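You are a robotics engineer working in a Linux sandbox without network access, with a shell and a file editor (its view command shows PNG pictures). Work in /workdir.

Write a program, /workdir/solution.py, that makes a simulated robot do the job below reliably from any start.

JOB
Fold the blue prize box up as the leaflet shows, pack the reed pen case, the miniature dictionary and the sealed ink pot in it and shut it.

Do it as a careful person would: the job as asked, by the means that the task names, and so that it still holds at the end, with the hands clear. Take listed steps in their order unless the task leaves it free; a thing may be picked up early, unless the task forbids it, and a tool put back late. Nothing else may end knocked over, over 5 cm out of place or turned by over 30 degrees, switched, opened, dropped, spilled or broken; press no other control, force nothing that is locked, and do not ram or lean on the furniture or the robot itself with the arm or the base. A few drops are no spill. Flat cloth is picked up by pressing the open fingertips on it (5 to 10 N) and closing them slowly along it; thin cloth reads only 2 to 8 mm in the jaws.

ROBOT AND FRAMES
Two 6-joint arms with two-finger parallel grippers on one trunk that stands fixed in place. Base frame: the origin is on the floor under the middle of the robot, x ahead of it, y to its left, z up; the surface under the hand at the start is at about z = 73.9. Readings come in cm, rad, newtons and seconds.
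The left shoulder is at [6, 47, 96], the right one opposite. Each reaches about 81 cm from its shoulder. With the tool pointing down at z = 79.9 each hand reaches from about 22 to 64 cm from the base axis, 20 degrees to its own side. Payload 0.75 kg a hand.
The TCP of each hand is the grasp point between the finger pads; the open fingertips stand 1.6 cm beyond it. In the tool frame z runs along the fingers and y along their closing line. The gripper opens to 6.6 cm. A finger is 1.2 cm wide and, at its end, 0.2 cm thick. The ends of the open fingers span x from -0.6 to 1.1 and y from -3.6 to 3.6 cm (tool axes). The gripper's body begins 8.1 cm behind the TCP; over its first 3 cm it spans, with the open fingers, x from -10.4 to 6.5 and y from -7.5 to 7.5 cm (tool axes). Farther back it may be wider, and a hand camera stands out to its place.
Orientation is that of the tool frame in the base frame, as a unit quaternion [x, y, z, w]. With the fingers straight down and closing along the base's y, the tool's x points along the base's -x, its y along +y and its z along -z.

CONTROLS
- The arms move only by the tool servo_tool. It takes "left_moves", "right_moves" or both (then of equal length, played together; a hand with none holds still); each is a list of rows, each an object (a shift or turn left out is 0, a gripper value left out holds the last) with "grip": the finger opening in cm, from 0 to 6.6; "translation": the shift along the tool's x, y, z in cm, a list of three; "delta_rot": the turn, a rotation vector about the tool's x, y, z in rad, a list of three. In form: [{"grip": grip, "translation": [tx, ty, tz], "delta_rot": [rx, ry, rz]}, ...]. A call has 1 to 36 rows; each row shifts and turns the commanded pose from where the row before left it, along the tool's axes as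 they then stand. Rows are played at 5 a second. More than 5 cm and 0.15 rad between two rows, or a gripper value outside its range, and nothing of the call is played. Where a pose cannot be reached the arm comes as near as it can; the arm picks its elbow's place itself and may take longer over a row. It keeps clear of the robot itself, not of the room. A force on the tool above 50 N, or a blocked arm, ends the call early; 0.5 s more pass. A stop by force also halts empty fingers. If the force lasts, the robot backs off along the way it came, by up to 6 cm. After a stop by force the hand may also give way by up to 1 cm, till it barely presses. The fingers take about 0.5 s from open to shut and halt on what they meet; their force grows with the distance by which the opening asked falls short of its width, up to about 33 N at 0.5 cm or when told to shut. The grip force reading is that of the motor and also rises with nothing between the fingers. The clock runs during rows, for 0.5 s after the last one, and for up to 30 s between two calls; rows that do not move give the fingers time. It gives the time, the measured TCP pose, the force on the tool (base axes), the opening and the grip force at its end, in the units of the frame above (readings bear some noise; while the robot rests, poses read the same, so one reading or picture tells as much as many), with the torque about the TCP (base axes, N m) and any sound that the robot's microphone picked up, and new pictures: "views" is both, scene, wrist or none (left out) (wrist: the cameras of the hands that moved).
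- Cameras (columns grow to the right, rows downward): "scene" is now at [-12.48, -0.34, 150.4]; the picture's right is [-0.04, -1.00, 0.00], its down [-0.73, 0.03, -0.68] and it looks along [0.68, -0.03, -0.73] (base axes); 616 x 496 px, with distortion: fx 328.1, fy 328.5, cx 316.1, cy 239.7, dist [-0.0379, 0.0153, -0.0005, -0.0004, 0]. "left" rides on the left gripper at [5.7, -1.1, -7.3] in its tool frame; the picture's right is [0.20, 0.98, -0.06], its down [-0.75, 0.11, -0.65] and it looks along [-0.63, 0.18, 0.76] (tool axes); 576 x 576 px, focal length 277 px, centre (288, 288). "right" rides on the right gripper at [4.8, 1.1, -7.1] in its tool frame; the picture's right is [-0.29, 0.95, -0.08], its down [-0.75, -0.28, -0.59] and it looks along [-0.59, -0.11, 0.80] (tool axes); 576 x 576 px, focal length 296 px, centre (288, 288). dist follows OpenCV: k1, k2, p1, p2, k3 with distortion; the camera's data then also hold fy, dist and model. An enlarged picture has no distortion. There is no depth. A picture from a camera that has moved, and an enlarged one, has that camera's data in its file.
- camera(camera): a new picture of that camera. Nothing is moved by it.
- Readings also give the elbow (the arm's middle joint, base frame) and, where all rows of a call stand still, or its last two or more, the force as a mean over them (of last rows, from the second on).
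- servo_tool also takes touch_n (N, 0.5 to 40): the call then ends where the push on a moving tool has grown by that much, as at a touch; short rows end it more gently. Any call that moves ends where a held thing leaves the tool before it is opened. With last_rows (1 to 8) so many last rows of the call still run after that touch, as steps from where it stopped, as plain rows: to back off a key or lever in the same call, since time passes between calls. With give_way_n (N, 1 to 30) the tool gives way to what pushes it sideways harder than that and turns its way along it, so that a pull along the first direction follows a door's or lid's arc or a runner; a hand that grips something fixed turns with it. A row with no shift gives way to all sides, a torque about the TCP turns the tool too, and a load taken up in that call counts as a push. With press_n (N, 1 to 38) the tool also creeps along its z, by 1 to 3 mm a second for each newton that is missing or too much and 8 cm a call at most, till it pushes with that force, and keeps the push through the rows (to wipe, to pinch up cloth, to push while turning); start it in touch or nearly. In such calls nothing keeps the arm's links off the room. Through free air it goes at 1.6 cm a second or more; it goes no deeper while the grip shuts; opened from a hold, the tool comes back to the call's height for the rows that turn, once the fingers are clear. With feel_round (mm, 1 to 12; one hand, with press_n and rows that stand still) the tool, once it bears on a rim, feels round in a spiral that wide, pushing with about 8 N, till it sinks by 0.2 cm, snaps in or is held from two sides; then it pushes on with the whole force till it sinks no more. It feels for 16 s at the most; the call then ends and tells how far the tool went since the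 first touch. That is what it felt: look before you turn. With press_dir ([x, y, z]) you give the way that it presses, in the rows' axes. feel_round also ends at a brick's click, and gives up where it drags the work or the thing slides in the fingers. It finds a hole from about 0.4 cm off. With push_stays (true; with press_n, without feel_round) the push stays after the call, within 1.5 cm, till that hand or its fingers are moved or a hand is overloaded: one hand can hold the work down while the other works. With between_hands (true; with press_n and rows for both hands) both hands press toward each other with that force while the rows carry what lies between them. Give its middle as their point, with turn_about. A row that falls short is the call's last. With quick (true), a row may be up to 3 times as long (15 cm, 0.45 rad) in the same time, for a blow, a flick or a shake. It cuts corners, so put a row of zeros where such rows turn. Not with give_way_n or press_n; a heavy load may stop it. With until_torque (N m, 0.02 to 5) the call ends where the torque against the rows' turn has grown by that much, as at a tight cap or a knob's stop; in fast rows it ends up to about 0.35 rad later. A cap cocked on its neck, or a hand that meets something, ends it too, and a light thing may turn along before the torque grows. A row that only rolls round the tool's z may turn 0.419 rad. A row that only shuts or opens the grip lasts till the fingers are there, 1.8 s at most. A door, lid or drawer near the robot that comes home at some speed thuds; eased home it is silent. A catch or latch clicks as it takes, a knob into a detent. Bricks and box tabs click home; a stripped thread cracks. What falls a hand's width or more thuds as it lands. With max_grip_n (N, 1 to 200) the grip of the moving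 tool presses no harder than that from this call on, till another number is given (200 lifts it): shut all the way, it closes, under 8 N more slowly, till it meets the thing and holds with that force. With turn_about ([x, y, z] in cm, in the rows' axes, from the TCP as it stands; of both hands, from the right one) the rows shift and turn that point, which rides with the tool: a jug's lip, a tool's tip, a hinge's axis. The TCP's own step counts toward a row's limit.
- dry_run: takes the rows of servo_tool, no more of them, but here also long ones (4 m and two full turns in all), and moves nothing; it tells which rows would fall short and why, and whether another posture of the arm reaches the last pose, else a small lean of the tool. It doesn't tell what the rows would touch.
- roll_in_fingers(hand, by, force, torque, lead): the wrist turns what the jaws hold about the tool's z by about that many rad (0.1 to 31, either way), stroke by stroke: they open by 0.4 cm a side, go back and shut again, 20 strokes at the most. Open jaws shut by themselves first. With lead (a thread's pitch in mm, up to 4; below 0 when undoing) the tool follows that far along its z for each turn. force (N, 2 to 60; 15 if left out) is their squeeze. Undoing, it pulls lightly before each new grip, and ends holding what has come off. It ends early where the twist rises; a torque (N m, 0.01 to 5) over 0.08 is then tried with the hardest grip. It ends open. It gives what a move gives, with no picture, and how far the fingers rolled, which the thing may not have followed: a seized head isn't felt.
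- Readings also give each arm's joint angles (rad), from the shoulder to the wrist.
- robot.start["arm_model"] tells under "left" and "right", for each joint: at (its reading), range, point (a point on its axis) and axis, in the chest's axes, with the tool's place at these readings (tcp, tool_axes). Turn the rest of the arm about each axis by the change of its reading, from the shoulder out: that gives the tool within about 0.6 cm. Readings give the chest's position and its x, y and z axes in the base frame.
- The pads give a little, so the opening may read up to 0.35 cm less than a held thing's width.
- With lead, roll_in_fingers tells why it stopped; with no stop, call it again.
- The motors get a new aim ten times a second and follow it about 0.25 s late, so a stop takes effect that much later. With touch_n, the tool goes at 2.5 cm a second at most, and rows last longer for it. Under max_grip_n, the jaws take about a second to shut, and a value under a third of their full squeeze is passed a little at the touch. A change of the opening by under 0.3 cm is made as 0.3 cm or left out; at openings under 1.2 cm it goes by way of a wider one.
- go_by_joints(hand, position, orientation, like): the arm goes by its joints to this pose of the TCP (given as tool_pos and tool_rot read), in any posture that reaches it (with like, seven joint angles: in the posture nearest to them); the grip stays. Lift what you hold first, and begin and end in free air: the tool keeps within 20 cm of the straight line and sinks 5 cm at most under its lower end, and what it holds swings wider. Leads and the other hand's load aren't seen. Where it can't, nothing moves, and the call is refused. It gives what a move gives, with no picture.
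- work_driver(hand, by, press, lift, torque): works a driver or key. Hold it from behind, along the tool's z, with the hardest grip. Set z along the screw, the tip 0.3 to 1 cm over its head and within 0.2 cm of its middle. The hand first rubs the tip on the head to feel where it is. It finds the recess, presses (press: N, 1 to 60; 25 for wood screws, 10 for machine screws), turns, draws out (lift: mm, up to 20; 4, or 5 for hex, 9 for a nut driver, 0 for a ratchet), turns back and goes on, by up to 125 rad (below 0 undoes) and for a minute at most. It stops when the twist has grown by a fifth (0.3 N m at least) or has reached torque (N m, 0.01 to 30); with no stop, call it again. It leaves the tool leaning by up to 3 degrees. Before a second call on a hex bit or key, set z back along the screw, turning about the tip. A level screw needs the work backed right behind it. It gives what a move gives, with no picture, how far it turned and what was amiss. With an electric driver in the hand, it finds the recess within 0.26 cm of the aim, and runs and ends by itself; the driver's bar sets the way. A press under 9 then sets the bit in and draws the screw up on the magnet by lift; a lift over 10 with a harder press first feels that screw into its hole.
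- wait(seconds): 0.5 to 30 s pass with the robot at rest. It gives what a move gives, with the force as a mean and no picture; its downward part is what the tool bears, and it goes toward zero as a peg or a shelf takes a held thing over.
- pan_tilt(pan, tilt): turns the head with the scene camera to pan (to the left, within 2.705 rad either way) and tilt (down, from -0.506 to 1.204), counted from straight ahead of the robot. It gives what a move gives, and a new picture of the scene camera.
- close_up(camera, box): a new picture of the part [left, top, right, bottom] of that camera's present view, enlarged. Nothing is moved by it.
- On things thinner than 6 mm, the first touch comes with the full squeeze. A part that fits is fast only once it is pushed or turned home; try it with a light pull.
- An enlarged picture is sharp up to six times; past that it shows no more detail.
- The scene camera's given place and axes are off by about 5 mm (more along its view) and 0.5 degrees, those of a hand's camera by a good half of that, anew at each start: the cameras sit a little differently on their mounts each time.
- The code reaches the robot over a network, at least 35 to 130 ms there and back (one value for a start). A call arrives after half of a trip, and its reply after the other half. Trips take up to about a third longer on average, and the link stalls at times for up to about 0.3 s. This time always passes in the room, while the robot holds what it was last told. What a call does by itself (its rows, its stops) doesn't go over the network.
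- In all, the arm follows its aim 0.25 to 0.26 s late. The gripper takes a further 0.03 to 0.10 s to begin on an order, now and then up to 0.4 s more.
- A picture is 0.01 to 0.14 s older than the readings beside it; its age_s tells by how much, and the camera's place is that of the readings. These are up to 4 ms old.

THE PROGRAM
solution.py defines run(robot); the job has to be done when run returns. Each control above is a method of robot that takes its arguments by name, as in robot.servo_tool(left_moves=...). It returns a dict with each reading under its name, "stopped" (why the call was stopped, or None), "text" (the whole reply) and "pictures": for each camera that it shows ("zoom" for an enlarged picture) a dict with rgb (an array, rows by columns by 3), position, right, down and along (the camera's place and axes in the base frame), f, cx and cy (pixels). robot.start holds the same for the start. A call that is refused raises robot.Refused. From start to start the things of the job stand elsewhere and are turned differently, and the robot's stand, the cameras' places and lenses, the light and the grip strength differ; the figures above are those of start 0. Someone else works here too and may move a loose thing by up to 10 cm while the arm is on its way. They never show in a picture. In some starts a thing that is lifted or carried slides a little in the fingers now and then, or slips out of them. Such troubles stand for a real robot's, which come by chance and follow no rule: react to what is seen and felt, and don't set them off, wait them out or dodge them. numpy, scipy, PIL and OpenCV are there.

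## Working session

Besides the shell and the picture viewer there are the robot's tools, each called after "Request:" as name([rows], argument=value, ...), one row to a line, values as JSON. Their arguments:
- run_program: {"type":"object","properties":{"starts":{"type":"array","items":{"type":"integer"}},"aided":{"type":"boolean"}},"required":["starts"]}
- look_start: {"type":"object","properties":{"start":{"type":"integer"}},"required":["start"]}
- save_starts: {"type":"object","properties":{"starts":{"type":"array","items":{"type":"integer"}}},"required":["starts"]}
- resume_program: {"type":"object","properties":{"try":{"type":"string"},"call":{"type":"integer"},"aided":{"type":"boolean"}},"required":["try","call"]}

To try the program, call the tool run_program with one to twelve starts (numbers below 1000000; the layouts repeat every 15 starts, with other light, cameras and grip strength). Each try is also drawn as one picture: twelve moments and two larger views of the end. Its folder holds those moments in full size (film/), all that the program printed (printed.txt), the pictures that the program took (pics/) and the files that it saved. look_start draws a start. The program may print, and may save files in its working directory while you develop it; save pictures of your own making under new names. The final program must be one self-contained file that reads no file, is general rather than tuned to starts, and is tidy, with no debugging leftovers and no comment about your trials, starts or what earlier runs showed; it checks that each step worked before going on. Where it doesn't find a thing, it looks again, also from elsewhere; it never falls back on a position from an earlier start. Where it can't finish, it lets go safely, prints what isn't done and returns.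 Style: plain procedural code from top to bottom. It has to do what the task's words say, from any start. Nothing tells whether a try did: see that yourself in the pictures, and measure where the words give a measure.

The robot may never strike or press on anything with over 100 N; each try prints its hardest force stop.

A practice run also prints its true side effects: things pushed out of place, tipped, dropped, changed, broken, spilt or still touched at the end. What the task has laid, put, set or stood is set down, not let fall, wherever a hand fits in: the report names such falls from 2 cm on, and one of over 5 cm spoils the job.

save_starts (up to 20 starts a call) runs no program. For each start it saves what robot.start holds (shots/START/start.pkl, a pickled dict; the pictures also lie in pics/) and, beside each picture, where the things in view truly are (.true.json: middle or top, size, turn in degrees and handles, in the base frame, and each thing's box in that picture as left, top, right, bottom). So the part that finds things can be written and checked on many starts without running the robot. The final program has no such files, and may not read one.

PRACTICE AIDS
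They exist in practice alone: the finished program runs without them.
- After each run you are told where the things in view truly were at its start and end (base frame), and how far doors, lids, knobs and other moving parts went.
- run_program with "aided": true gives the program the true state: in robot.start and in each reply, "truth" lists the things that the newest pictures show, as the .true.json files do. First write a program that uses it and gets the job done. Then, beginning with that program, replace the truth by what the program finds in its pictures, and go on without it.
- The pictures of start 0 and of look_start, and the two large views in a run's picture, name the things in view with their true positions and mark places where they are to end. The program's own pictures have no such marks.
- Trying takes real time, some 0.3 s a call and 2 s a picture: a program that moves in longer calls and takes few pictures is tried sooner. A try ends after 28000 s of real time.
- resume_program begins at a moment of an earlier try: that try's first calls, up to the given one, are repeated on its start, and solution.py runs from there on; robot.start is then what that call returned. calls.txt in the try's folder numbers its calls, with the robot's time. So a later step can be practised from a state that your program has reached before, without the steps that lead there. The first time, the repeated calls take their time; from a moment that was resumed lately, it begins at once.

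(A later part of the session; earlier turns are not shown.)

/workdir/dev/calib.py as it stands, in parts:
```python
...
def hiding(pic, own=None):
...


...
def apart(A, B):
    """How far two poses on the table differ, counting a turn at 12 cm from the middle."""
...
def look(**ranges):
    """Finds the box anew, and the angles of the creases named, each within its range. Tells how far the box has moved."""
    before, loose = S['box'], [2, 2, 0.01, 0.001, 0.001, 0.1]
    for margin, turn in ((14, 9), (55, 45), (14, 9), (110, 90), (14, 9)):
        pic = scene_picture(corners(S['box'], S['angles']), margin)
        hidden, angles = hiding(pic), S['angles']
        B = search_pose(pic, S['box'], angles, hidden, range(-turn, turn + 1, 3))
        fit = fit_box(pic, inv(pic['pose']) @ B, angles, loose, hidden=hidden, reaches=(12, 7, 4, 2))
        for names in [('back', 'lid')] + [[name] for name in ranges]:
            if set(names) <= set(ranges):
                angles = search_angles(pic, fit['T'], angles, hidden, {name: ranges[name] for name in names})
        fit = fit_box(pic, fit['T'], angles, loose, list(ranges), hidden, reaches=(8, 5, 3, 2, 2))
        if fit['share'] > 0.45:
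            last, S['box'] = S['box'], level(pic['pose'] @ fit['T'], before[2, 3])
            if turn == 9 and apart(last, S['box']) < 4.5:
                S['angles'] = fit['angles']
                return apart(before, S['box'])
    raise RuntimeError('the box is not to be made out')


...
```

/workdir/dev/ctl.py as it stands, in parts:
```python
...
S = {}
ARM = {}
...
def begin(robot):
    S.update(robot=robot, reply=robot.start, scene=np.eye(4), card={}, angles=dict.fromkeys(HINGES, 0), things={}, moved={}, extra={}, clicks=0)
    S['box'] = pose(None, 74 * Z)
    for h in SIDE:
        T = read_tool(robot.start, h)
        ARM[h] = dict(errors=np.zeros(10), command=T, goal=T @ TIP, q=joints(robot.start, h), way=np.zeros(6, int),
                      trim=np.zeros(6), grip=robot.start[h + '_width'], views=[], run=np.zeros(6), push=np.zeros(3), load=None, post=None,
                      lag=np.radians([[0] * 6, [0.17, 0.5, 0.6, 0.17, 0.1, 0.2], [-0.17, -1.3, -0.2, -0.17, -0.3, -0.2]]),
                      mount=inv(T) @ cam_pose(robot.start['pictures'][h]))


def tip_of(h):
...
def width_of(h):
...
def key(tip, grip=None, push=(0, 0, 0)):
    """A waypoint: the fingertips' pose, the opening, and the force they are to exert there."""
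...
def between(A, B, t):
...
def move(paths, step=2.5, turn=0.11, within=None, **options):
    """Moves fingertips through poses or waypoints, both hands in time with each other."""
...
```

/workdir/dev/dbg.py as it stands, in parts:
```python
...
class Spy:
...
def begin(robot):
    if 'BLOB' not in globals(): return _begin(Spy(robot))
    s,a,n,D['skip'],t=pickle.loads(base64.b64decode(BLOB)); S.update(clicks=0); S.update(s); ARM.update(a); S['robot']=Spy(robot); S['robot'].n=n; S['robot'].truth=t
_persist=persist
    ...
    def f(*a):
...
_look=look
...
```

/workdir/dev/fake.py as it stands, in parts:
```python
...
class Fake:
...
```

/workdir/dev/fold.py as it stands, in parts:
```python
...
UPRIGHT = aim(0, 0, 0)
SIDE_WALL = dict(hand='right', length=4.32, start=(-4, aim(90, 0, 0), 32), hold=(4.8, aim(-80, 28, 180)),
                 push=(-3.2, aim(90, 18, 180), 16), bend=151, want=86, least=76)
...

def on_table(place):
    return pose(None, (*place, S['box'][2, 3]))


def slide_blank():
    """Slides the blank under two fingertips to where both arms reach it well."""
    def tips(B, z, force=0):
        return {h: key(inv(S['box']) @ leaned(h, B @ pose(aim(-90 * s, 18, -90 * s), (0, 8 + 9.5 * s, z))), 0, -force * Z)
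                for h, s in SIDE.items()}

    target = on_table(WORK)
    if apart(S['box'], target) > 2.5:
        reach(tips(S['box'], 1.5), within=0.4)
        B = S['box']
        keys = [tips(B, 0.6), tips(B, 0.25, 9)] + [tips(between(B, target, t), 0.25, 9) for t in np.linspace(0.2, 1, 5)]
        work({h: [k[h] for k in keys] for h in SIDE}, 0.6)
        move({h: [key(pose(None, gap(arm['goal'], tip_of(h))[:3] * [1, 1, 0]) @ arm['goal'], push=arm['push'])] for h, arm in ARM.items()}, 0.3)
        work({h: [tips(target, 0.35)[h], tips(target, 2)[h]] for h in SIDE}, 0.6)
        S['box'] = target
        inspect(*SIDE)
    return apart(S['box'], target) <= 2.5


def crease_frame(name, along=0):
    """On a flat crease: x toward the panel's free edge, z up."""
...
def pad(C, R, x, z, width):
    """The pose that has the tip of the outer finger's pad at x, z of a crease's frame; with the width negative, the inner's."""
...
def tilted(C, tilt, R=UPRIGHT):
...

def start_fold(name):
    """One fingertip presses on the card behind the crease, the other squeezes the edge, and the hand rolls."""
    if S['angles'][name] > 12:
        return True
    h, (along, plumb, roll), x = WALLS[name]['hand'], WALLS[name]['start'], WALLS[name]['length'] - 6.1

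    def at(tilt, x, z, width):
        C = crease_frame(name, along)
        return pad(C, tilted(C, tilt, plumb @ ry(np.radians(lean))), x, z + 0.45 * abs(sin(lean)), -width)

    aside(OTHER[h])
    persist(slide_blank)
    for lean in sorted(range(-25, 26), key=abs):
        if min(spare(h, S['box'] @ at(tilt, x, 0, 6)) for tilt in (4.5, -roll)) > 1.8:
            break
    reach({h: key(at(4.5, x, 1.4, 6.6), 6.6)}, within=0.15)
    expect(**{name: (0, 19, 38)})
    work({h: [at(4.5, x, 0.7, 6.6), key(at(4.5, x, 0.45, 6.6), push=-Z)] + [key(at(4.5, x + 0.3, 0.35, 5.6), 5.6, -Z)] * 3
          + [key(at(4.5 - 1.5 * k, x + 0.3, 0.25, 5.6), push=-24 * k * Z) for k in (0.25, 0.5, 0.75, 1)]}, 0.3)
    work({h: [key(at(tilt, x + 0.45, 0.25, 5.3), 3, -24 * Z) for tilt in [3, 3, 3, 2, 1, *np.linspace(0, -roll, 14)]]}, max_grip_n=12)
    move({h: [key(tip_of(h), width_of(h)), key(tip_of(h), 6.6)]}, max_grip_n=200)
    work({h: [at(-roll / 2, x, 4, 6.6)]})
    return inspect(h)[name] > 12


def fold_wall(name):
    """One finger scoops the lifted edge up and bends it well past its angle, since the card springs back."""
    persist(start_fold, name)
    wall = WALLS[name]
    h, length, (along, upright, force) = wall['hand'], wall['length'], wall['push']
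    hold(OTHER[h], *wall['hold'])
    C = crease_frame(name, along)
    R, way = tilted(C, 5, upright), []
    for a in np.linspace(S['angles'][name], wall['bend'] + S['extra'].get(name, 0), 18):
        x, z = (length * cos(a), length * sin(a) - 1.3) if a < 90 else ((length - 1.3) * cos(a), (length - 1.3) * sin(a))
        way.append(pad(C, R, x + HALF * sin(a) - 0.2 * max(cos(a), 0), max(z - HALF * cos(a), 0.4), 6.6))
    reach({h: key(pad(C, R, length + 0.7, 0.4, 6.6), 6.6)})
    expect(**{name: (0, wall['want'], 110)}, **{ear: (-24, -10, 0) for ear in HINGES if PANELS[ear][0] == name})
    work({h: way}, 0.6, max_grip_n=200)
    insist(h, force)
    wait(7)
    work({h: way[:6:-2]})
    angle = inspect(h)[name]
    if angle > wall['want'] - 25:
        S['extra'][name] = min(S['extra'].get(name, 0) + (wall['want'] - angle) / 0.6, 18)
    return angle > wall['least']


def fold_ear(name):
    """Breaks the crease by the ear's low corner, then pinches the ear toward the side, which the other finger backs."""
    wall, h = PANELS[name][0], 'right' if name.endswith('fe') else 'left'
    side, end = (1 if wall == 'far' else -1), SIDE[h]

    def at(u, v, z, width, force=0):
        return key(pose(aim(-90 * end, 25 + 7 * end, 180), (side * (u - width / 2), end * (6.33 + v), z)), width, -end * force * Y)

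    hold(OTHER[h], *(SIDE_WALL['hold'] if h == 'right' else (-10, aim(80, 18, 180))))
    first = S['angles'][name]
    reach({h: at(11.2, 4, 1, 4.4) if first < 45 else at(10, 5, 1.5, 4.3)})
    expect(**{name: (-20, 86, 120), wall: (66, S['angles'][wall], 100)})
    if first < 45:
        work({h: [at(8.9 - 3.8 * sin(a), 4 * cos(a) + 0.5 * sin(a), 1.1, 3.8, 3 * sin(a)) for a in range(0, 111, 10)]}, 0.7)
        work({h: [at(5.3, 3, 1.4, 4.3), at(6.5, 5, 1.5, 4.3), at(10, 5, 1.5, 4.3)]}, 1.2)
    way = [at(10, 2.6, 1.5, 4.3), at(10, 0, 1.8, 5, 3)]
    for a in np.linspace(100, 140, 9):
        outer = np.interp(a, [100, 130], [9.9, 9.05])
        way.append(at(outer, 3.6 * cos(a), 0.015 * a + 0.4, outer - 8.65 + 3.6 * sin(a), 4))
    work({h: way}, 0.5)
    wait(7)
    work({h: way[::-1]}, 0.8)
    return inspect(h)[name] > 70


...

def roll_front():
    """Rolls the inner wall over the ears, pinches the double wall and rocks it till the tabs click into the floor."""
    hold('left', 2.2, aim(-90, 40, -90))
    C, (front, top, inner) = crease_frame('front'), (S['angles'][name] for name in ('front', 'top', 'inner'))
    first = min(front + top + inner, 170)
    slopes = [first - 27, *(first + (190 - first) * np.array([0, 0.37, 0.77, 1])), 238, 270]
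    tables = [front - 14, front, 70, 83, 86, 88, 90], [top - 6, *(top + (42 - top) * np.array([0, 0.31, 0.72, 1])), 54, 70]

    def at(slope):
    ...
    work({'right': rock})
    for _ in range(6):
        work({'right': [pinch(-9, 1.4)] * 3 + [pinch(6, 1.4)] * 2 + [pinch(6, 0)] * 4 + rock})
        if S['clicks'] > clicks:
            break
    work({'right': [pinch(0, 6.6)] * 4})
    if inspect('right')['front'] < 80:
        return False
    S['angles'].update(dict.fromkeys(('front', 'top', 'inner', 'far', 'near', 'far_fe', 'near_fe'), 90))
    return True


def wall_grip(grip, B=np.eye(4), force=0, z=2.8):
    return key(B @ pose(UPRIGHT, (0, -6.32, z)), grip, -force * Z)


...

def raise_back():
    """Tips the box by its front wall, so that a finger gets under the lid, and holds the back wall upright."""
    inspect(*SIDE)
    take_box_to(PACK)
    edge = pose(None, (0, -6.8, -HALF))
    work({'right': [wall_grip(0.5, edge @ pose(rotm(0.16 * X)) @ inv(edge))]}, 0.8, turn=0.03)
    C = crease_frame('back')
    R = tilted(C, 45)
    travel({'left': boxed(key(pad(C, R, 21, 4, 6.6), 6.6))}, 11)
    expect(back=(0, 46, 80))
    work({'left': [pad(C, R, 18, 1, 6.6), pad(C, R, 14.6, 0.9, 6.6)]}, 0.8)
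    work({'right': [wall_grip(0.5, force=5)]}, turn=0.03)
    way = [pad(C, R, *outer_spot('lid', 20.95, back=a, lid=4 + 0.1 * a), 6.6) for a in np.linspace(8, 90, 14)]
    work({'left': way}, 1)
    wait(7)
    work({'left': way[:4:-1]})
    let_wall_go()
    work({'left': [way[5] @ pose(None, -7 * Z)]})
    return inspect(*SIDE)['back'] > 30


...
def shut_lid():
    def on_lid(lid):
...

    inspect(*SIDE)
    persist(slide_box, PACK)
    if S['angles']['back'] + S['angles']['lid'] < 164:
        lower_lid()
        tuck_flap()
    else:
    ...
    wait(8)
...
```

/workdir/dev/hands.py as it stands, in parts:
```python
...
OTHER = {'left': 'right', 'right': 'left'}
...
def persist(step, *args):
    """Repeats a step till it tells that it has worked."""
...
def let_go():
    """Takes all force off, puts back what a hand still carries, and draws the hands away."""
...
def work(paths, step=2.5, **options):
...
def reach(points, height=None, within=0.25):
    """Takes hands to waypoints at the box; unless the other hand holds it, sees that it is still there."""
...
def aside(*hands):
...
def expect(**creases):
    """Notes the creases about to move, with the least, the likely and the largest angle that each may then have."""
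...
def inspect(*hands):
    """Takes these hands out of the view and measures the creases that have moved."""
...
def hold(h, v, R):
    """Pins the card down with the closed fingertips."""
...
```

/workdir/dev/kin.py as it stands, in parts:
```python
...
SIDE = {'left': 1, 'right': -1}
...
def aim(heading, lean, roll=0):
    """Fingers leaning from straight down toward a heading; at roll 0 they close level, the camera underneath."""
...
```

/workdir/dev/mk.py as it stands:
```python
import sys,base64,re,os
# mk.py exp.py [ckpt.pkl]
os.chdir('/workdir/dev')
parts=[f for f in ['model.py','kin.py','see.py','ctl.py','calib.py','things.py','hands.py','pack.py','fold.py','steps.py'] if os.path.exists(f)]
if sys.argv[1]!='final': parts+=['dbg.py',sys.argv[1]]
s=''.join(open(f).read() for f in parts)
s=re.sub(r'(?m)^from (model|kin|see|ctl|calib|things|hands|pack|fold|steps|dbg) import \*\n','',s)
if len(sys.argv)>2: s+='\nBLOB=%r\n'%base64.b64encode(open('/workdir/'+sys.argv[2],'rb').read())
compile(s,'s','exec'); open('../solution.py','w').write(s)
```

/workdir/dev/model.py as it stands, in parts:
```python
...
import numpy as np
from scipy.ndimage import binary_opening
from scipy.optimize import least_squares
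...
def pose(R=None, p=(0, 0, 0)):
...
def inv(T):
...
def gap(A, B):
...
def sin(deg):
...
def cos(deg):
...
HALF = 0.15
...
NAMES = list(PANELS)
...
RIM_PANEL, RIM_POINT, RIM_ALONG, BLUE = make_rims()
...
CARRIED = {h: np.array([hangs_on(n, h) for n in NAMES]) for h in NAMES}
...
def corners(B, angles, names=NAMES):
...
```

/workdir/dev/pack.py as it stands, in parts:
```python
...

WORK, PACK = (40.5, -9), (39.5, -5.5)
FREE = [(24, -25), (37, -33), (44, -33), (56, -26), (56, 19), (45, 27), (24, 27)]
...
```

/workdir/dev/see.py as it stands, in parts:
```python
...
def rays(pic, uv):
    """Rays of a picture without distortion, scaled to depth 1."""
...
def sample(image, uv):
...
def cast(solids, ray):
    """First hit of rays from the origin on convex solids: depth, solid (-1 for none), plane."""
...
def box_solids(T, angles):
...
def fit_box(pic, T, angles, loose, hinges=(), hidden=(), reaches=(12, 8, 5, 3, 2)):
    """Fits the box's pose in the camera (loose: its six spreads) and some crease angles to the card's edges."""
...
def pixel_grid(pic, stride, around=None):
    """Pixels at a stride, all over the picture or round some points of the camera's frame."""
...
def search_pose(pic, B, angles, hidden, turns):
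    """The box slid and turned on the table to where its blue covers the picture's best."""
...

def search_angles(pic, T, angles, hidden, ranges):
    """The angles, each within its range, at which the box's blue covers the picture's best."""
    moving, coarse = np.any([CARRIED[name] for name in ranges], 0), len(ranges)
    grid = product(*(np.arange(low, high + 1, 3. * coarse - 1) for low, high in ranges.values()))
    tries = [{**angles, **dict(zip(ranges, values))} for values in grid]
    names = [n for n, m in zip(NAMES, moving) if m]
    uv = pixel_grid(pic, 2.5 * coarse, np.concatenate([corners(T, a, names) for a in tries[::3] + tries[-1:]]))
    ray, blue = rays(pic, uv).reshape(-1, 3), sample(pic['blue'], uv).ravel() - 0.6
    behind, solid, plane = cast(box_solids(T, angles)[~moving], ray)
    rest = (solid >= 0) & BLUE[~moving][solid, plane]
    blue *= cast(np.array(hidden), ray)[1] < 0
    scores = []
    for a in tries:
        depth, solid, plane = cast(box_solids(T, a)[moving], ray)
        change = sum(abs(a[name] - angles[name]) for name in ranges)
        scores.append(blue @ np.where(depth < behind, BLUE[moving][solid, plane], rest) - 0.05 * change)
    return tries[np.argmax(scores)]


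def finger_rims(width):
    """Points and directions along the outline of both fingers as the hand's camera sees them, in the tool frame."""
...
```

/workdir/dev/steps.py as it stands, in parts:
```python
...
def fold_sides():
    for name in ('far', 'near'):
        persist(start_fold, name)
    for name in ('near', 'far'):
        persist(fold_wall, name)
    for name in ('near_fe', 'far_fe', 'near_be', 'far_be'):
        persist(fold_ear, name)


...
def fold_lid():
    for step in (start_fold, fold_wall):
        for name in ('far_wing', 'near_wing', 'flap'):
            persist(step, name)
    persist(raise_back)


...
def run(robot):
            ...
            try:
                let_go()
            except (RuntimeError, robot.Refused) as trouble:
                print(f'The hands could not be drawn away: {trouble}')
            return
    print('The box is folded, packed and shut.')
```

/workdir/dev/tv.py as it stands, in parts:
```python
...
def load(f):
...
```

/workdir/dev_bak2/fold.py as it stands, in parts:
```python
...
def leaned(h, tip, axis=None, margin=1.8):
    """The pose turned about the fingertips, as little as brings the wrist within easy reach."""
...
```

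View /tmp/t.png

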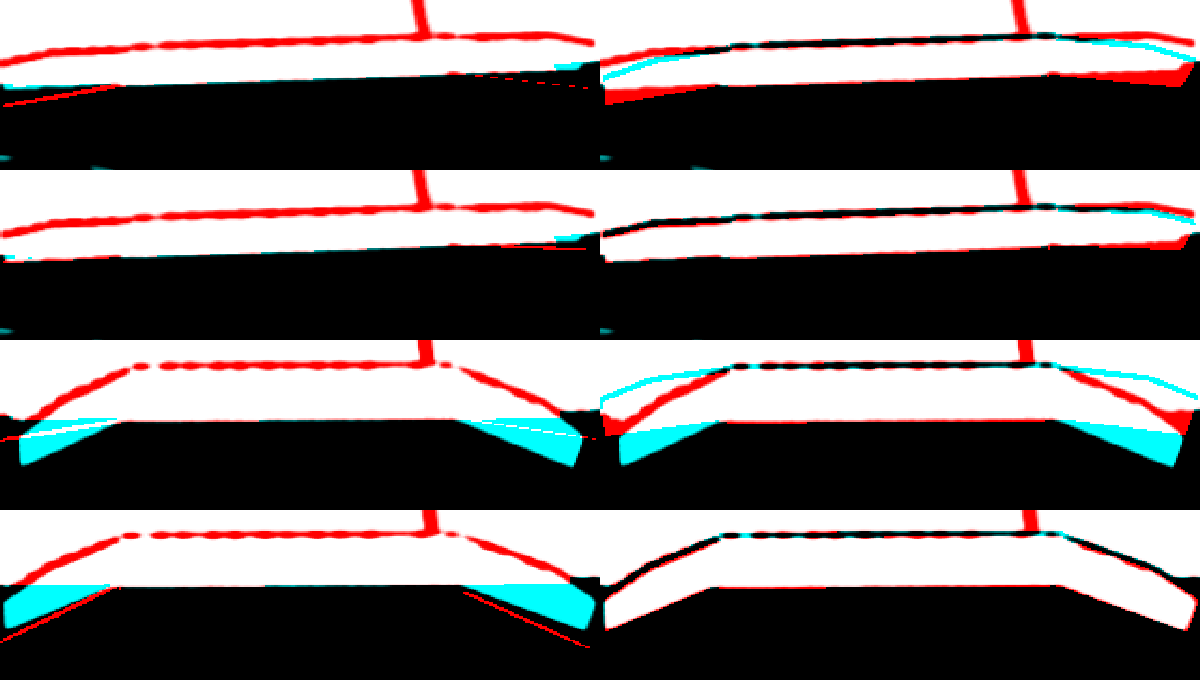

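```bash
cd /workdir && cp -r dev dev_bak3 && cd dev && python3 - <<'E'
import re
def sub(f,a,b,n=1):
    s=open(f).read(); assert s.count(a)>=1,(f,a); open(f,'w').write(s.replace(a,b) if n==0 else s.replace(a,b,n))
def func(f,name,new):
    s=open(f).read(); m=re.search(r'(?ms)^def %s\(.*?(?=\n\n\n|\Z)'%name,s); open(f,'w').write(s[:m.start()]+new.strip('\n')+s[m.end():])
open('ed.py','w').write('''import re,os
os.chdir('/workdir/dev')
def sub(f,a,b,n=1):
    s=open(f).read(); assert s.count(a)>=1,(f,a); open(f,'w').write(s.replace(a,b) if n==0 else s.replace(a,b,n))
def func(f,name,new):
    s=open(f).read(); m=re.search(r'(?ms)^def %s\\(.*?(?=\\n\\n\\n|\\Z)'%name,s); open(f,'w').write(s[:m.start()]+new.strip('\\n')+s[m.end()+3*(not new):])
''')
sub('model.py','import binary_opening','import binary_opening, maximum_filter')
func('see.py','search_angles','''
def search_angles(pic, T, angles, hidden, ranges):
    """The angles within these ranges at which the box's blue covers the picture's well, each with what it gains."""
    moving, coarse = np.any([CARRIED[name] for name in ranges], 0), len(ranges)
    grid = [np.arange(low, high + 1, 3. * coarse - 1) for low, high in ranges.values()]
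    tries = [{**angles, **dict(zip(ranges, values))} for values in product(*grid)] + [angles]
    names = [n for n, m in zip(NAMES, moving) if m]
    uv = pixel_grid(pic, 2.5 * coarse, np.concatenate([corners(T, a, names) for a in tries[::3] + tries[-2:]]))
    ray, blue = rays(pic, uv).reshape(-1, 3), sample(pic['blue'], uv).ravel() - 0.6
    behind, solid, plane = cast(box_solids(T, angles)[~moving], ray)
    rest = (solid >= 0) & BLUE[~moving][solid, plane]
    blue *= cast(np.array(hidden), ray)[1] < 0
    scores = []
    for a in tries:
        depth, solid, plane = cast(box_solids(T, a)[moving], ray)
        change = sum(abs(a[name] - angles[name]) for name in ranges)
        scores.append(coarse ** 2 * blue @ np.where(depth < behind, BLUE[moving][solid, plane], rest) - 0.05 * change)
    gains = np.reshape(scores[:-1], list(map(len, grid))) - scores[-1]
    return [(gains.flat[i], tries[i]) for i in np.flatnonzero(gains == maximum_filter(gains, 7))]
''')
sub('calib.py','''        hidden, angles = hiding(pic), S['angles']
        B = search_pose(pic, S['box'], angles, hidden, range(-turn, turn + 1, 3))
        fit = fit_box(pic, inv(pic['pose']) @ B, angles, loose, hidden=hidden, reaches=(12, 7, 4, 2))
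        for names in [('back', 'lid')] + [[name] for name in ranges]:
            if set(names) <= set(ranges):
                angles = search_angles(pic, fit['T'], angles, hidden, {name: ranges[name] for name in names})
        fit = fit_box(pic, fit['T'], angles, loose, list(ranges), hidden, reaches=(8, 5, 3, 2, 2))
''','''        hidden, best = hiding(pic), [(0, S['angles'])]
        B = search_pose(pic, S['box'], S['angles'], hidden, range(-turn, turn + 1, 3))
        T = fit_box(pic, inv(pic['pose']) @ B, S['angles'], loose, hidden=hidden, reaches=(12, 7, 4, 2))['T']
        for names in [('back', 'lid')] + [[name] for name in ranges]:
            if set(names) <= set(ranges):
                found = [(score + gain, angles) for score, start in best
                         for gain, angles in search_angles(pic, T, start, hidden, {name: ranges[name] for name in names})]
                best = sorted(found, key=lambda item: -item[0])[:3]
        fit = fit_box(pic, T, best[0][1], loose, list(ranges), hidden, reaches=(8, 5, 3, 2, 2))
''')
E
cat > tl.py <<'E'
# tl.py RUNGLOB : re-run look() on recorded pictures with moved creases, compare with truth
from tv import *
import calib,dbg
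from multiprocessing import Pool
def one(f):
    d,pic=load(f); m=S['moved']
    if not m: return ''
    old=dict(S['angles'])
    for k,(lo,hi) in m.items():
        if k[-3:] in('_fe','_be') and hi<=5: m[k]=(-40,4); S['angles'][k]=-12
        elif k in('near','far') and hi>100: S['angles'][k]=86
    calib.scene_picture=lambda *a:pic; t=time.time()
    try: dbg._look(**m)
    except RuntimeError: return f+' LOST\n'
    tr={k:(d['truth'][k]['now'],k in d['fresh']) for k in m}
    if any(abs(S['angles'][k]-(v if fr else old[k]))>4 for k,(v,fr) in tr.items()):
        return f[8:]+' %.1fs '%(time.time()-t)+' '.join('%s %.0f>%.0f/%.0f%s'%(k,old[k],S['angles'][k],v,'?'*(not fr)) for k,(v,fr) in tr.items())+'\n'
    return '.'
print(''.join(Pool(8).map(one,sorted(sum((glob.glob('../runs/%s*/s_*_look.pkl'%a) for a in sys.argv[1:]),[])))))
E
nproc; OMP_NUM_THREADS=1 python3 tl.py 053 051 049 048
```

```text
2
049_start0/s_304_look.pkl 1.5s front 89>89/89 top 39>37/85 inner 83>85/94
........049_start0/s_553_look.pkl 4.8s back 96>51/50? lid 93>40/41? flap 86>-5/-6 far_wing 88>96/95? near_wing 91>93/94
..051_start0/s_536_look.pkl 9.3s back 87>87/87? lid 96>97/95 flap 86>86/84 far_wing 90>90/94? near_wing 88>86/93
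.......053_start16/s_198_look.pkl 1.3s far 91>91/91 far_fe -34>-34/-69? far_be -10>-12/-33
...............053_start17/s_287_look.pkl 1.1s front 89>89/89 top 40>40/85 inner 83>83/94
.......053_start18/s_157_look.pkl 1.3s near 56>82/82 near_fe -5>-1/-10? near_be -1>-1/-1
.053_start18/s_179_look.pkl 1.1s far 85>85/85 far_fe -8>-8/-21? far_be -10>-12/-8
...............053_start29/s_190_look.pkl 0.5s near 56>91/91 near_fe -21>-31/-60? near_be -25>-31/-31
053_start29/s_200_look.pkl 0.3s near 56>92/92 near_fe -3>-33/-60? near_be -27>-33/-33
053_start29/s_210_look.pkl 0.3s near 56>92/93 near_fe 4>-35/-52? near_be -29>-34/-35
```

```bash
cd /workdir/dev && python3 - <<'E'
from ed import *
s=open('fold.py').read()
a,b=s.index("SIDE_WALL = "),s.index("def on_table")
s=s[:a]+'''SIDE_WALL = dict(hand='right', length=4.32, place=WORK, start=(-4.8, aim(90, 0, 0), 32), press=28, hold=(4.8, aim(-80, 28, 180)),
                 push=(-3.2, aim(90, 18, 180), 16), bend=147, want=85, least=78)
WING = dict(hand='left', length=3.5, place=PACK, start=(19.5, aim(-90, 0, 0), 28), press=28, hold=(11.4, aim(90, 29, 90)),
            push=(19.5, aim(-90, 18, 180), 12), bend=157, want=91, least=85)
WALLS = dict(near=SIDE_WALL, far=dict(SIDE_WALL, press=32), near_wing=dict(WING, place=(42, -7)), far_wing=dict(WING, press=32),
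             flap=dict(WING, start=(0, UPRIGHT, 28), push=(0, aim(-90, 15, -90), 12), bend=99, want=59, least=48),
             inner=dict(SIDE_WALL, length=4.12, start=(0, UPRIGHT, 42)))


'''+s[b:]
open('fold.py','w').write(s)
sub('pack.py','WORK, PACK = (40.5, -9), (39.5, -5.5)','WORK, PACK = (39.3, -9), (39.5, -5.5)')
func('fold.py','slide_blank','''
def slide_blank(target):
    """Slides the blank under two fingertips."""
    def tips(B, z, force=0):
        return {h: key(inv(S['box']) @ leaned(h, B @ pose(aim(-90 * s, 18, -90 * s), (0, 8 + 9.5 * s, z))), 0, -force * Z)
                for h, s in SIDE.items()}

    reach(tips(S['box'], 1.5), within=0.4)
    B = S['box']
    keys = [tips(B, 0.6), tips(B, 0.25, 9)] + [tips(between(B, target, t), 0.25, 9) for t in np.linspace(0.2, 1, 5)]
    work({h: [k[h] for k in keys] for h in SIDE}, 0.6)
    move({h: [key(pose(None, gap(arm['goal'], tip_of(h))[:3] * [1, 1, 0]) @ arm['goal'], push=arm['push'])] for h, arm in ARM.items()}, 0.3)
    work({h: [tips(target, 0.35)[h], tips(target, 2)[h]] for h in SIDE}, 0.6)
    S['box'] = target


def wall_grip(grip, B=np.eye(4), force=0, z=2.8):
    return key(B @ pose(UPRIGHT, (0, -6.32, z)), grip, -force * Z)


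def take_box_to(target):
    """Grips the front wall and slides the box by it."""
    reach({'right': wall_grip(3.5)})
    work({'right': [wall_grip(0.5)] * 5 + [wall_grip(0.5, inv(S['box']) @ target)] * 2}, 0.8, turn=0.04, max_grip_n=20)
    S['box'] = target


def let_wall_go():
    work({'right': [wall_grip(0.5)] * 3 + [wall_grip(3.5)] * 3 + [wall_grip(3.5, z=7)]}, max_grip_n=200)


def slide_box(place, within=2.5):
    """Brings the box to where the arms reach the next piece of work well."""
    if apart(S['box'], on_table(place)) > within:
        if S['angles']['front'] > 80:
            take_box_to(on_table(place))
            let_wall_go()
        else:
            slide_blank(on_table(place))
        inspect(*SIDE)
    return apart(S['box'], on_table(place)) <= within
''')
s=open('fold.py').read()
a=s.index("def wall_grip",s.index("def roll_front")); b=s.index("def raise_back")
open('fold.py','w').write(s[:a]+s[b:])
func('fold.py','start_fold','''
def start_fold(name):
    """One fingertip presses on the card behind the crease, the other squeezes the edge, and the hand rolls."""
    if S['angles'][name] > 9:
        return True
    wall = WALLS[name]
    h, (along, upright, roll), press = wall['hand'], wall['start'], wall['press']
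    C = crease_frame(name, along)

    def at(tilt, z, width, grip, force):
        x = wall['length'] - np.interp(width, [5.4, 6.6], [5.7, 6.1])
        return key(pad(C, tilted(C, tilt, upright), x, z, -width), grip, -force * Z)

    persist(slide_box, wall['place'], 1.7)
    aside(OTHER[h])
    reach({h: at(6, 1.6, 6.6, 6.6, 0)}, within=0.15)
    expect(**{name: (0, 19, 38)})
    work({h: [at(6, 0.9, 6.6, 6.6, 0), at(6, 0.55, 6.6, 6.6, 2)] + [at(6, 0.45, 5.6, 5.6, f) for f in (2, 2, 2, 10, 20, press)]}, 0.3)
    for tilt in range(5, -2, -1):
        work({h: [at(tilt, max(0.1 * tilt - 0.15, HALF), 5.6, 5.6, press)]})
        inner_tip_bears = (S['box'] @ C)[:3, 1] @ S['reply'][h + '_ft_torque'] > 0.1
        if inner_tip_bears and tilt < 5:
            break
    work({h: [at(tilt, HALF, 5.5, 3, press)] * 4}, max_grip_n=13)
    for tilts, squeeze in zip(np.split(np.linspace(tilt - 1, -roll, 12), 4), (13, 12, 9, 6)):
        work({h: [at(a, 0.2, 5.4, 3, press) for a in tilts]}, max_grip_n=squeeze)
        if width_of(h) < 4.4:
            break
    move({h: [key(pose(None, z * Z) @ tip_of(h), width_of(h) + 0.4) for z in (0, 0.5, 3)]}, max_grip_n=200)
    return inspect(h)[name] > 9
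''')
sub('fold.py',"""    hold(OTHER[h], *wall['hold'])
""","""    persist(slide_box, wall['place'], 3.5)
    hold(OTHER[h], *wall['hold'])
""")
sub('fold.py',"max(z - HALF * cos(a), 0.4), 6.6))","max(z - HALF * cos(a), low), 6.6))")
sub('fold.py',"pad(C, R, length + 0.7, 0.4, 6.6), 6.6)})","pad(C, R, length + 0.7, low, 6.6), 6.6)})")
sub('fold.py',"    R, way = tilted(C, 5, upright), []\n","    R, low, way = tilted(C, 5, upright), np.clip(length * sin(S['angles'][name]) - 0.6, 0.1, 0.4), []\n")
sub('fold.py',"(-24, -10, 0)","(-40, -12, 4)")
sub('fold.py',"""    hold(OTHER[h], *(SIDE_WALL['hold'] if h == 'right' else (-10, aim(80, 18, 180))))
    first = S['angles'][name]
    reach({h: at(11.2, 4, 1, 4.4) if first < 45 else at(10, 5, 1.5, 4.3)})
    expect(**{name: (-20, 86, 120), wall: (66, S['angles'][wall], 100)})
    if first < 45:
        work({h: [at(8.9 - 3.8 * sin(a), 4 * cos(a) + 0.5 * sin(a), 1.1, 3.8, 3 * sin(a)) for a in range(0, 111, 10)]}, 0.7)
""","""    persist(slide_box, WORK, 3.5)
    hold(OTHER[h], *(SIDE_WALL['hold'] if h == 'right' else (-10, aim(80, 18, 180))))
    look(**{wall: (66, 100), name: (-40, 110)})
    first, outside_ear = S['angles'][name], np.clip(abs(corners(np.eye(4), S['angles'], [name])[:, 0]).max() + 1, 11.2, 13.4)
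    reach({h: at(outside_ear, 4, 1, outside_ear - 6.8) if first < 45 else at(10, 5, 1.5, 4.3)})
    expect(**{name: (-40, 86, 120), wall: (66, S['angles'][wall], 100)})
    if first < 45:
        work({h: [at(8.9 - 3.8 * sin(a), 4 * cos(a) + 0.5 * sin(a), 1.1, 3.8, 3 * max(sin(a), 0)) for a in np.linspace(min(first, 0), 110, 12)]}, 0.7)
""")
sub('steps.py',"persist(slide_blank)","persist(slide_box, WORK, 1.7)")
sub('steps.py',"""    for name in ('far', 'near'):
        persist(start_fold, name)
    for name in ('near', 'far'):
        persist(fold_wall, name)
""","""    for step in (start_fold, fold_wall):
        for name in ('near', 'far'):
            persist(step, name)
""")
sub('steps.py',"""        for name in ('far_wing', 'near_wing', 'flap'):""","""        for name in ('near_wing', 'far_wing', 'flap'):""")
sub('pack.py',"        persist(slide_box, PACK)\n","        look()\n        persist(slide_box, PACK)\n")
sub('hands.py',"""                let_go()
                inspect()
""","""                let_go()
                S['moved'] = {**{name: (a - 16, a + 10) for name, a in S['angles'].items() if a > 45 and a != 90}, **S['moved']}
                inspect()
""")
E
grep -n "outside_ear - 6.8" fold.py; cat fake.py | head -50; cat e1.py
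```

```text
149:    reach({h: at(outside_ear, 4, 1, outside_ear - 6.8) if first < 45 else at(10, 5, 1.5, 4.3)})
# dry run of solution.py (mk.py e0.py) against an ideal kinematic robot: CHECK lines in /tmp/fake/log.txt, swept map
import sys,os,numpy as np,pickle,json,glob
os.makedirs('/tmp/fake',exist_ok=True); os.chdir('/tmp/fake'); os.system('rm -f *.pkl log.txt')
g={}; exec(compile(open('/workdir/solution.py').read(),'solution.py','exec'),g); S,ARM=g['S'],g['ARM']
n=int(sys.argv[1]) if len(sys.argv)>1 else 6
class Fake:
    class Refused(Exception): pass
    start=pickle.load(open('/workdir/shots/%d/start.pkl'%n,'rb')); t=0; start.pop('truth',0)
    def out(s):
        o=dict(stopped=None,text='',time_s=s.t,pictures={})
        for h,k in g['SIDE'].items():
            a=ARM[h]; q=a['q']; T=g['fk'](h,q); q=q*[-k,1,1,-k,1,-k]
            o.update({h+'_joint angles':list(np.insert(q,2,0)),h+'_tool_pos':list(T[:3,3]),h+'_tool_rot':list(g['Rot'].from_matrix(T[:3,:3]).as_quat()),h+'_width':max(a['grip'],s.w.get(h,0)),h+'_wrist_force':[0,0,0],h+'_grasp_force':0})
        return o
    w={}
    def servo_tool(s,**k):
        s.t+=.6+.2*max(len(v) for n,v in k.items() if n.endswith('moves')); return s.out()
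    def wait(s,seconds): s.t+=seconds; return s.out()
t=json.load(open('/workdir/shots/%d/pics/000_scene.true.json'%n)); T={x['name']:x for x in (t if isinstance(t,list) else t['things'])}
P=lambda x,a=0,z=74:g['pose'](g['rz'](np.radians(x['yaw']+a)),[*x['centre'][:2],z])
def find_blank(): S['box']=P(T['blue prize box']); g['rest'](); return True
def calibrate(): g['rest'](); return True
def find_things(*a):
    g['rest']()
    for k in a: S['things'].setdefault(k,dict(pose=P(T[k],90*('dict' in k),73.85),size=np.array(g['SIZES'][k]),cost=0))
    return True
_put=g['put']
def put(name,h,spot,*a):
    g['log']('   PUT',name,S['things'][name]['pose'][:2,3],spot[:2,3],'lean %.0f'%np.degrees(np.arccos(-g['grasp_pose'](h,name)[2,2])))
    Fake.w[h]=g['SIZES'][name][1]; _put(name,h,spot,*a); Fake.w[h]=0
xs,ys=np.arange(15,70),np.arange(-50,45); H=np.full((len(xs),len(ys)),99.); _c=g['command_for']
def command_for(h,goal,grip,push):
    if 8<g['D']['done']<26:
        p=g['hand_geo'](g['reachable'](h,goal)@g['inv'](g['TIP']),grip)[0]; p=p[p[:,2]<79]
        np.minimum.at(H,(np.clip(p[:,0].round().astype(int)-15,0,54),np.clip(p[:,1].round().astype(int)+50,0,94)),p[:,2]-73.85)
    return _c(h,goal,grip,push)
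g.update(find_blank=find_blank,calibrate=calibrate,find_things=find_things,put=put,command_for=command_for,look=lambda **k:0,peek=lambda t:0,insist=lambda *a:0,hand_picture=lambda h:0,
  sightings=lambda p,name,own=None:[S['things'][name]],side_picture=lambda h:0,covered=lambda *a:0,colour_masks=lambda *a:dict(table=np.ones((9,9))),top_view=lambda p,i,z,x,y:(np.ones((len(x),len(y)))*(x[:,None]>31)*(y>-46),0),slid=lambda h,name,T:T)
g['run'](Fake()); print('time',S['reply']['time_s'],'calls',S['robot'].n)
if len(sys.argv)>2:
    print('   '+''.join('%-5d'%y for y in ys[::5]))
    for x,r in list(zip(xs,H))[::-1]:
        if r.min()<9: print(x,''.join('.' if v>5 else str(max(int(v),0)) for v in r))
D.update(rec=True,held=True,maxfail=6)
```

```bash
cd /workdir/dev && python3 - <<'E'
from ed import *
s=open('fold.py').read()
a,b=s.index("SIDE_WALL = "),s.index("def on_table")
s=s[:a]+'''STARTS = {  # hand, place of the box, panel's length, place along the crease, the hand's heading, press, roll
    'near': ('right', WORK, 4.32, -4.8, 90, 28, 32),
    'far': ('right', WORK, 4.32, -4.8, 90, 32, 32),
    'inner': ('right', WORK, 4.12, 0, 0, 26, 42),
    'near_wing': ('left', (42, -7), 3.5, 19.5, -90, 28, 28),
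    'far_wing': ('left', PACK, 3.5, 19.5, -90, 32, 28),
    'flap': ('left', PACK, 3.5, 0, 0, 26, 28)}
SIDE_WALL = dict(hand='right', length=4.32, place=WORK, hold=(4.8, aim(-80, 28, 180)),
                 push=(-3.2, aim(90, 18, 180), 16), bend=147, want=85, least=78)
WING = dict(hand='left', length=3.5, place=PACK, hold=(11.4, aim(90, 29, 90)),
            push=(19.5, aim(-90, 18, 180), 12), bend=157, want=91, least=85)
WALLS = dict(near=SIDE_WALL, far=SIDE_WALL, near_wing=WING, far_wing=WING,
             flap=dict(WING, push=(0, aim(-90, 15, -90), 12), bend=99, want=59, least=48))


'''+s[b:]
open('fold.py','w').write(s)
sub('fold.py',"""    wall = WALLS[name]
    h, (along, upright, roll), press = wall['hand'], wall['start'], wall['press']
""","""    h, place, length, along, heading, press, roll = STARTS[name]
""")
sub('fold.py',"""        x = wall['length'] - np.interp(width, [5.4, 6.6], [5.7, 6.1])
        return key(pad(C, tilted(C, tilt, upright), x, z, -width), grip, -force * Z)

    persist(slide_box, wall['place'], 1.7)""","""        x = length - np.interp(width, [5.4, 6.6], [5.7, 6.1])
        return key(pad(C, tilted(C, tilt, aim(heading, 0)), x, z, -width), grip, -force * Z)

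    persist(slide_box, place, 1.7 if along else 3)""")
sub('fold.py',"""    S['angles'].update(dict.fromkeys(('front', 'top', 'inner', 'far', 'near', 'far_fe', 'near_fe'), 90))
""","""    S['locked'] = dict.fromkeys(('front', 'top', 'inner', 'far', 'near', 'far_fe', 'near_fe'), 90)
    S['angles'].update(S['locked'])
""")
sub('fold.py',"if S['angles']['front'] > 80:","if S['locked']:")
sub('hands.py',"a > 45 and a != 90}, **S['moved']}","a > 45 and name not in S['locked']}, **S['moved']}")
sub('ctl.py',"extra={}, clicks=0)","extra={},\n             locked={}, clicks=0)")
sub('dbg.py',"S.update(clicks=0);","S.update(clicks=0,locked={k:90 for k,v in s['angles'].items() if v==90 and s['angles']['front']==90});")
sub('fake.py',"h+'_grasp_force':0}","h+'_grasp_force':0,h+'_ft_torque':[0,0,0]}")
sub('fake.py',"s.t+=.6","s.w=dict(Fake.w,**(dict(left=5.4,right=5.4) if k.get('max_grip_n') in(13,12,9,6) else {})); s.t+=.6")
E
cd .. && python3 dev/mk.py e0.py && python3 dev/fake.py 0 && grep -B1 CHECK /tmp/fake/log.txt | cut -c1-120 | head -50; grep == /tmp/fake/log.txt | awk '{printf "%s %s %s; ",$2,$3,$4}'
```

```text
1 find_blank #0; 2 calibrate #1; 3 find_things case; 4 make_room case; 5 make_room dictionary; 6 make_room pot; 7 slide_box #19; 8 calibrate #25; 9 start_fold near; 10 start_fold far; 11 fold_wall near; 12 fold_wall far; 13 fold_ear near_fe; 14 fold_ear far_fe; 15 fold_ear near_be; 16 fold_ear far_be; 17 raise_front #105; 18 roll_front #130; 19 start_fold near_wing; 20 start_fold far_wing; 21 start_fold flap; 22 fold_wall near_wing; 23 fold_wall far_wing; 24 fold_wall flap; 25 raise_back #223; Traceback (most recent call last):
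  File "/workdir/dev/fake.py", line 39, in <module>
    g['run'](Fake()); print('time',S['reply']['time_s'],'calls',S['robot'].n)
    ~~~~~~~~^^^^^^^^
  File "solution.py", line 1607, in run
    stage()
    ~~~~~^^
  File "solution.py", line 1588, in fold_lid
    persist(raise_back)
    ~~~~~~~^^^^^^^^^^^^
  File "solution.py", line 1674, in persist
    try: _persist(f,*args)
         ~~~~~~~~^^^^^^^^^
  File "solution.py", line 1033, in persist
    if step(*args):
       ~~~~^^^^^^^
  File "solution.py", line 1669, in f
    try: ok=step(*a)
            ~~~~^^^^
  File "solution.py", line 1469, in raise_back
    take_box_to(PACK)
    ~~~~~~~~~~~^^^^^^
  File "solution.py", line 1285, in take_box_to
    work({'right': [wall_grip(0.5)] * 5 + [wall_grip(0.5, inv(S['box']) @ target)] * 2}, 0.8, turn=0.04, max_grip_n=20)
                                                          ~~~~~~~~~~~~~~^~~~~~~~
ValueError: matmul: Input operand 1 has a mismatch in its core dimension 0, with gufunc signature (n?,k),(k,m?)->(n?,m?) (size 2 is different from 4)
```

```bash
cd /workdir && sed -i 's/take_box_to(PACK)/take_box_to(on_table(PACK))/' dev/fold.py && python3 dev/mk.py e0.py && python3 dev/fake.py 0 && grep -B1 CHECK /tmp/fake/log.txt | cut -c1-120 | head -30; echo "D.update(rec=True,held=True,maxfail=8)" > dev/e1.py; python3 dev/mk.py e1.py
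```

```text
The box is folded, packed and shut.
time 786.6 calls 288
== 10 start_fold far #43 t88 real 0
   CHECK 59 {'right low': -0.7}
== 11 fold_wall near #60 t118 real 1
   CHECK 65 {'hands': -0.2}
--
== 20 start_fold far_wing #166 t454 real 2
   CHECK 187 {'left low': -0.3}
--
   PUT miniature dictionary [ 56.5 -37.8] [-2.6  -1.25] lean 21
   CHECK 249 {'right far': -0.7}
   CHECK 250 {'right far': -1.5}
   CHECK 251 {'right far': -2.6}
```

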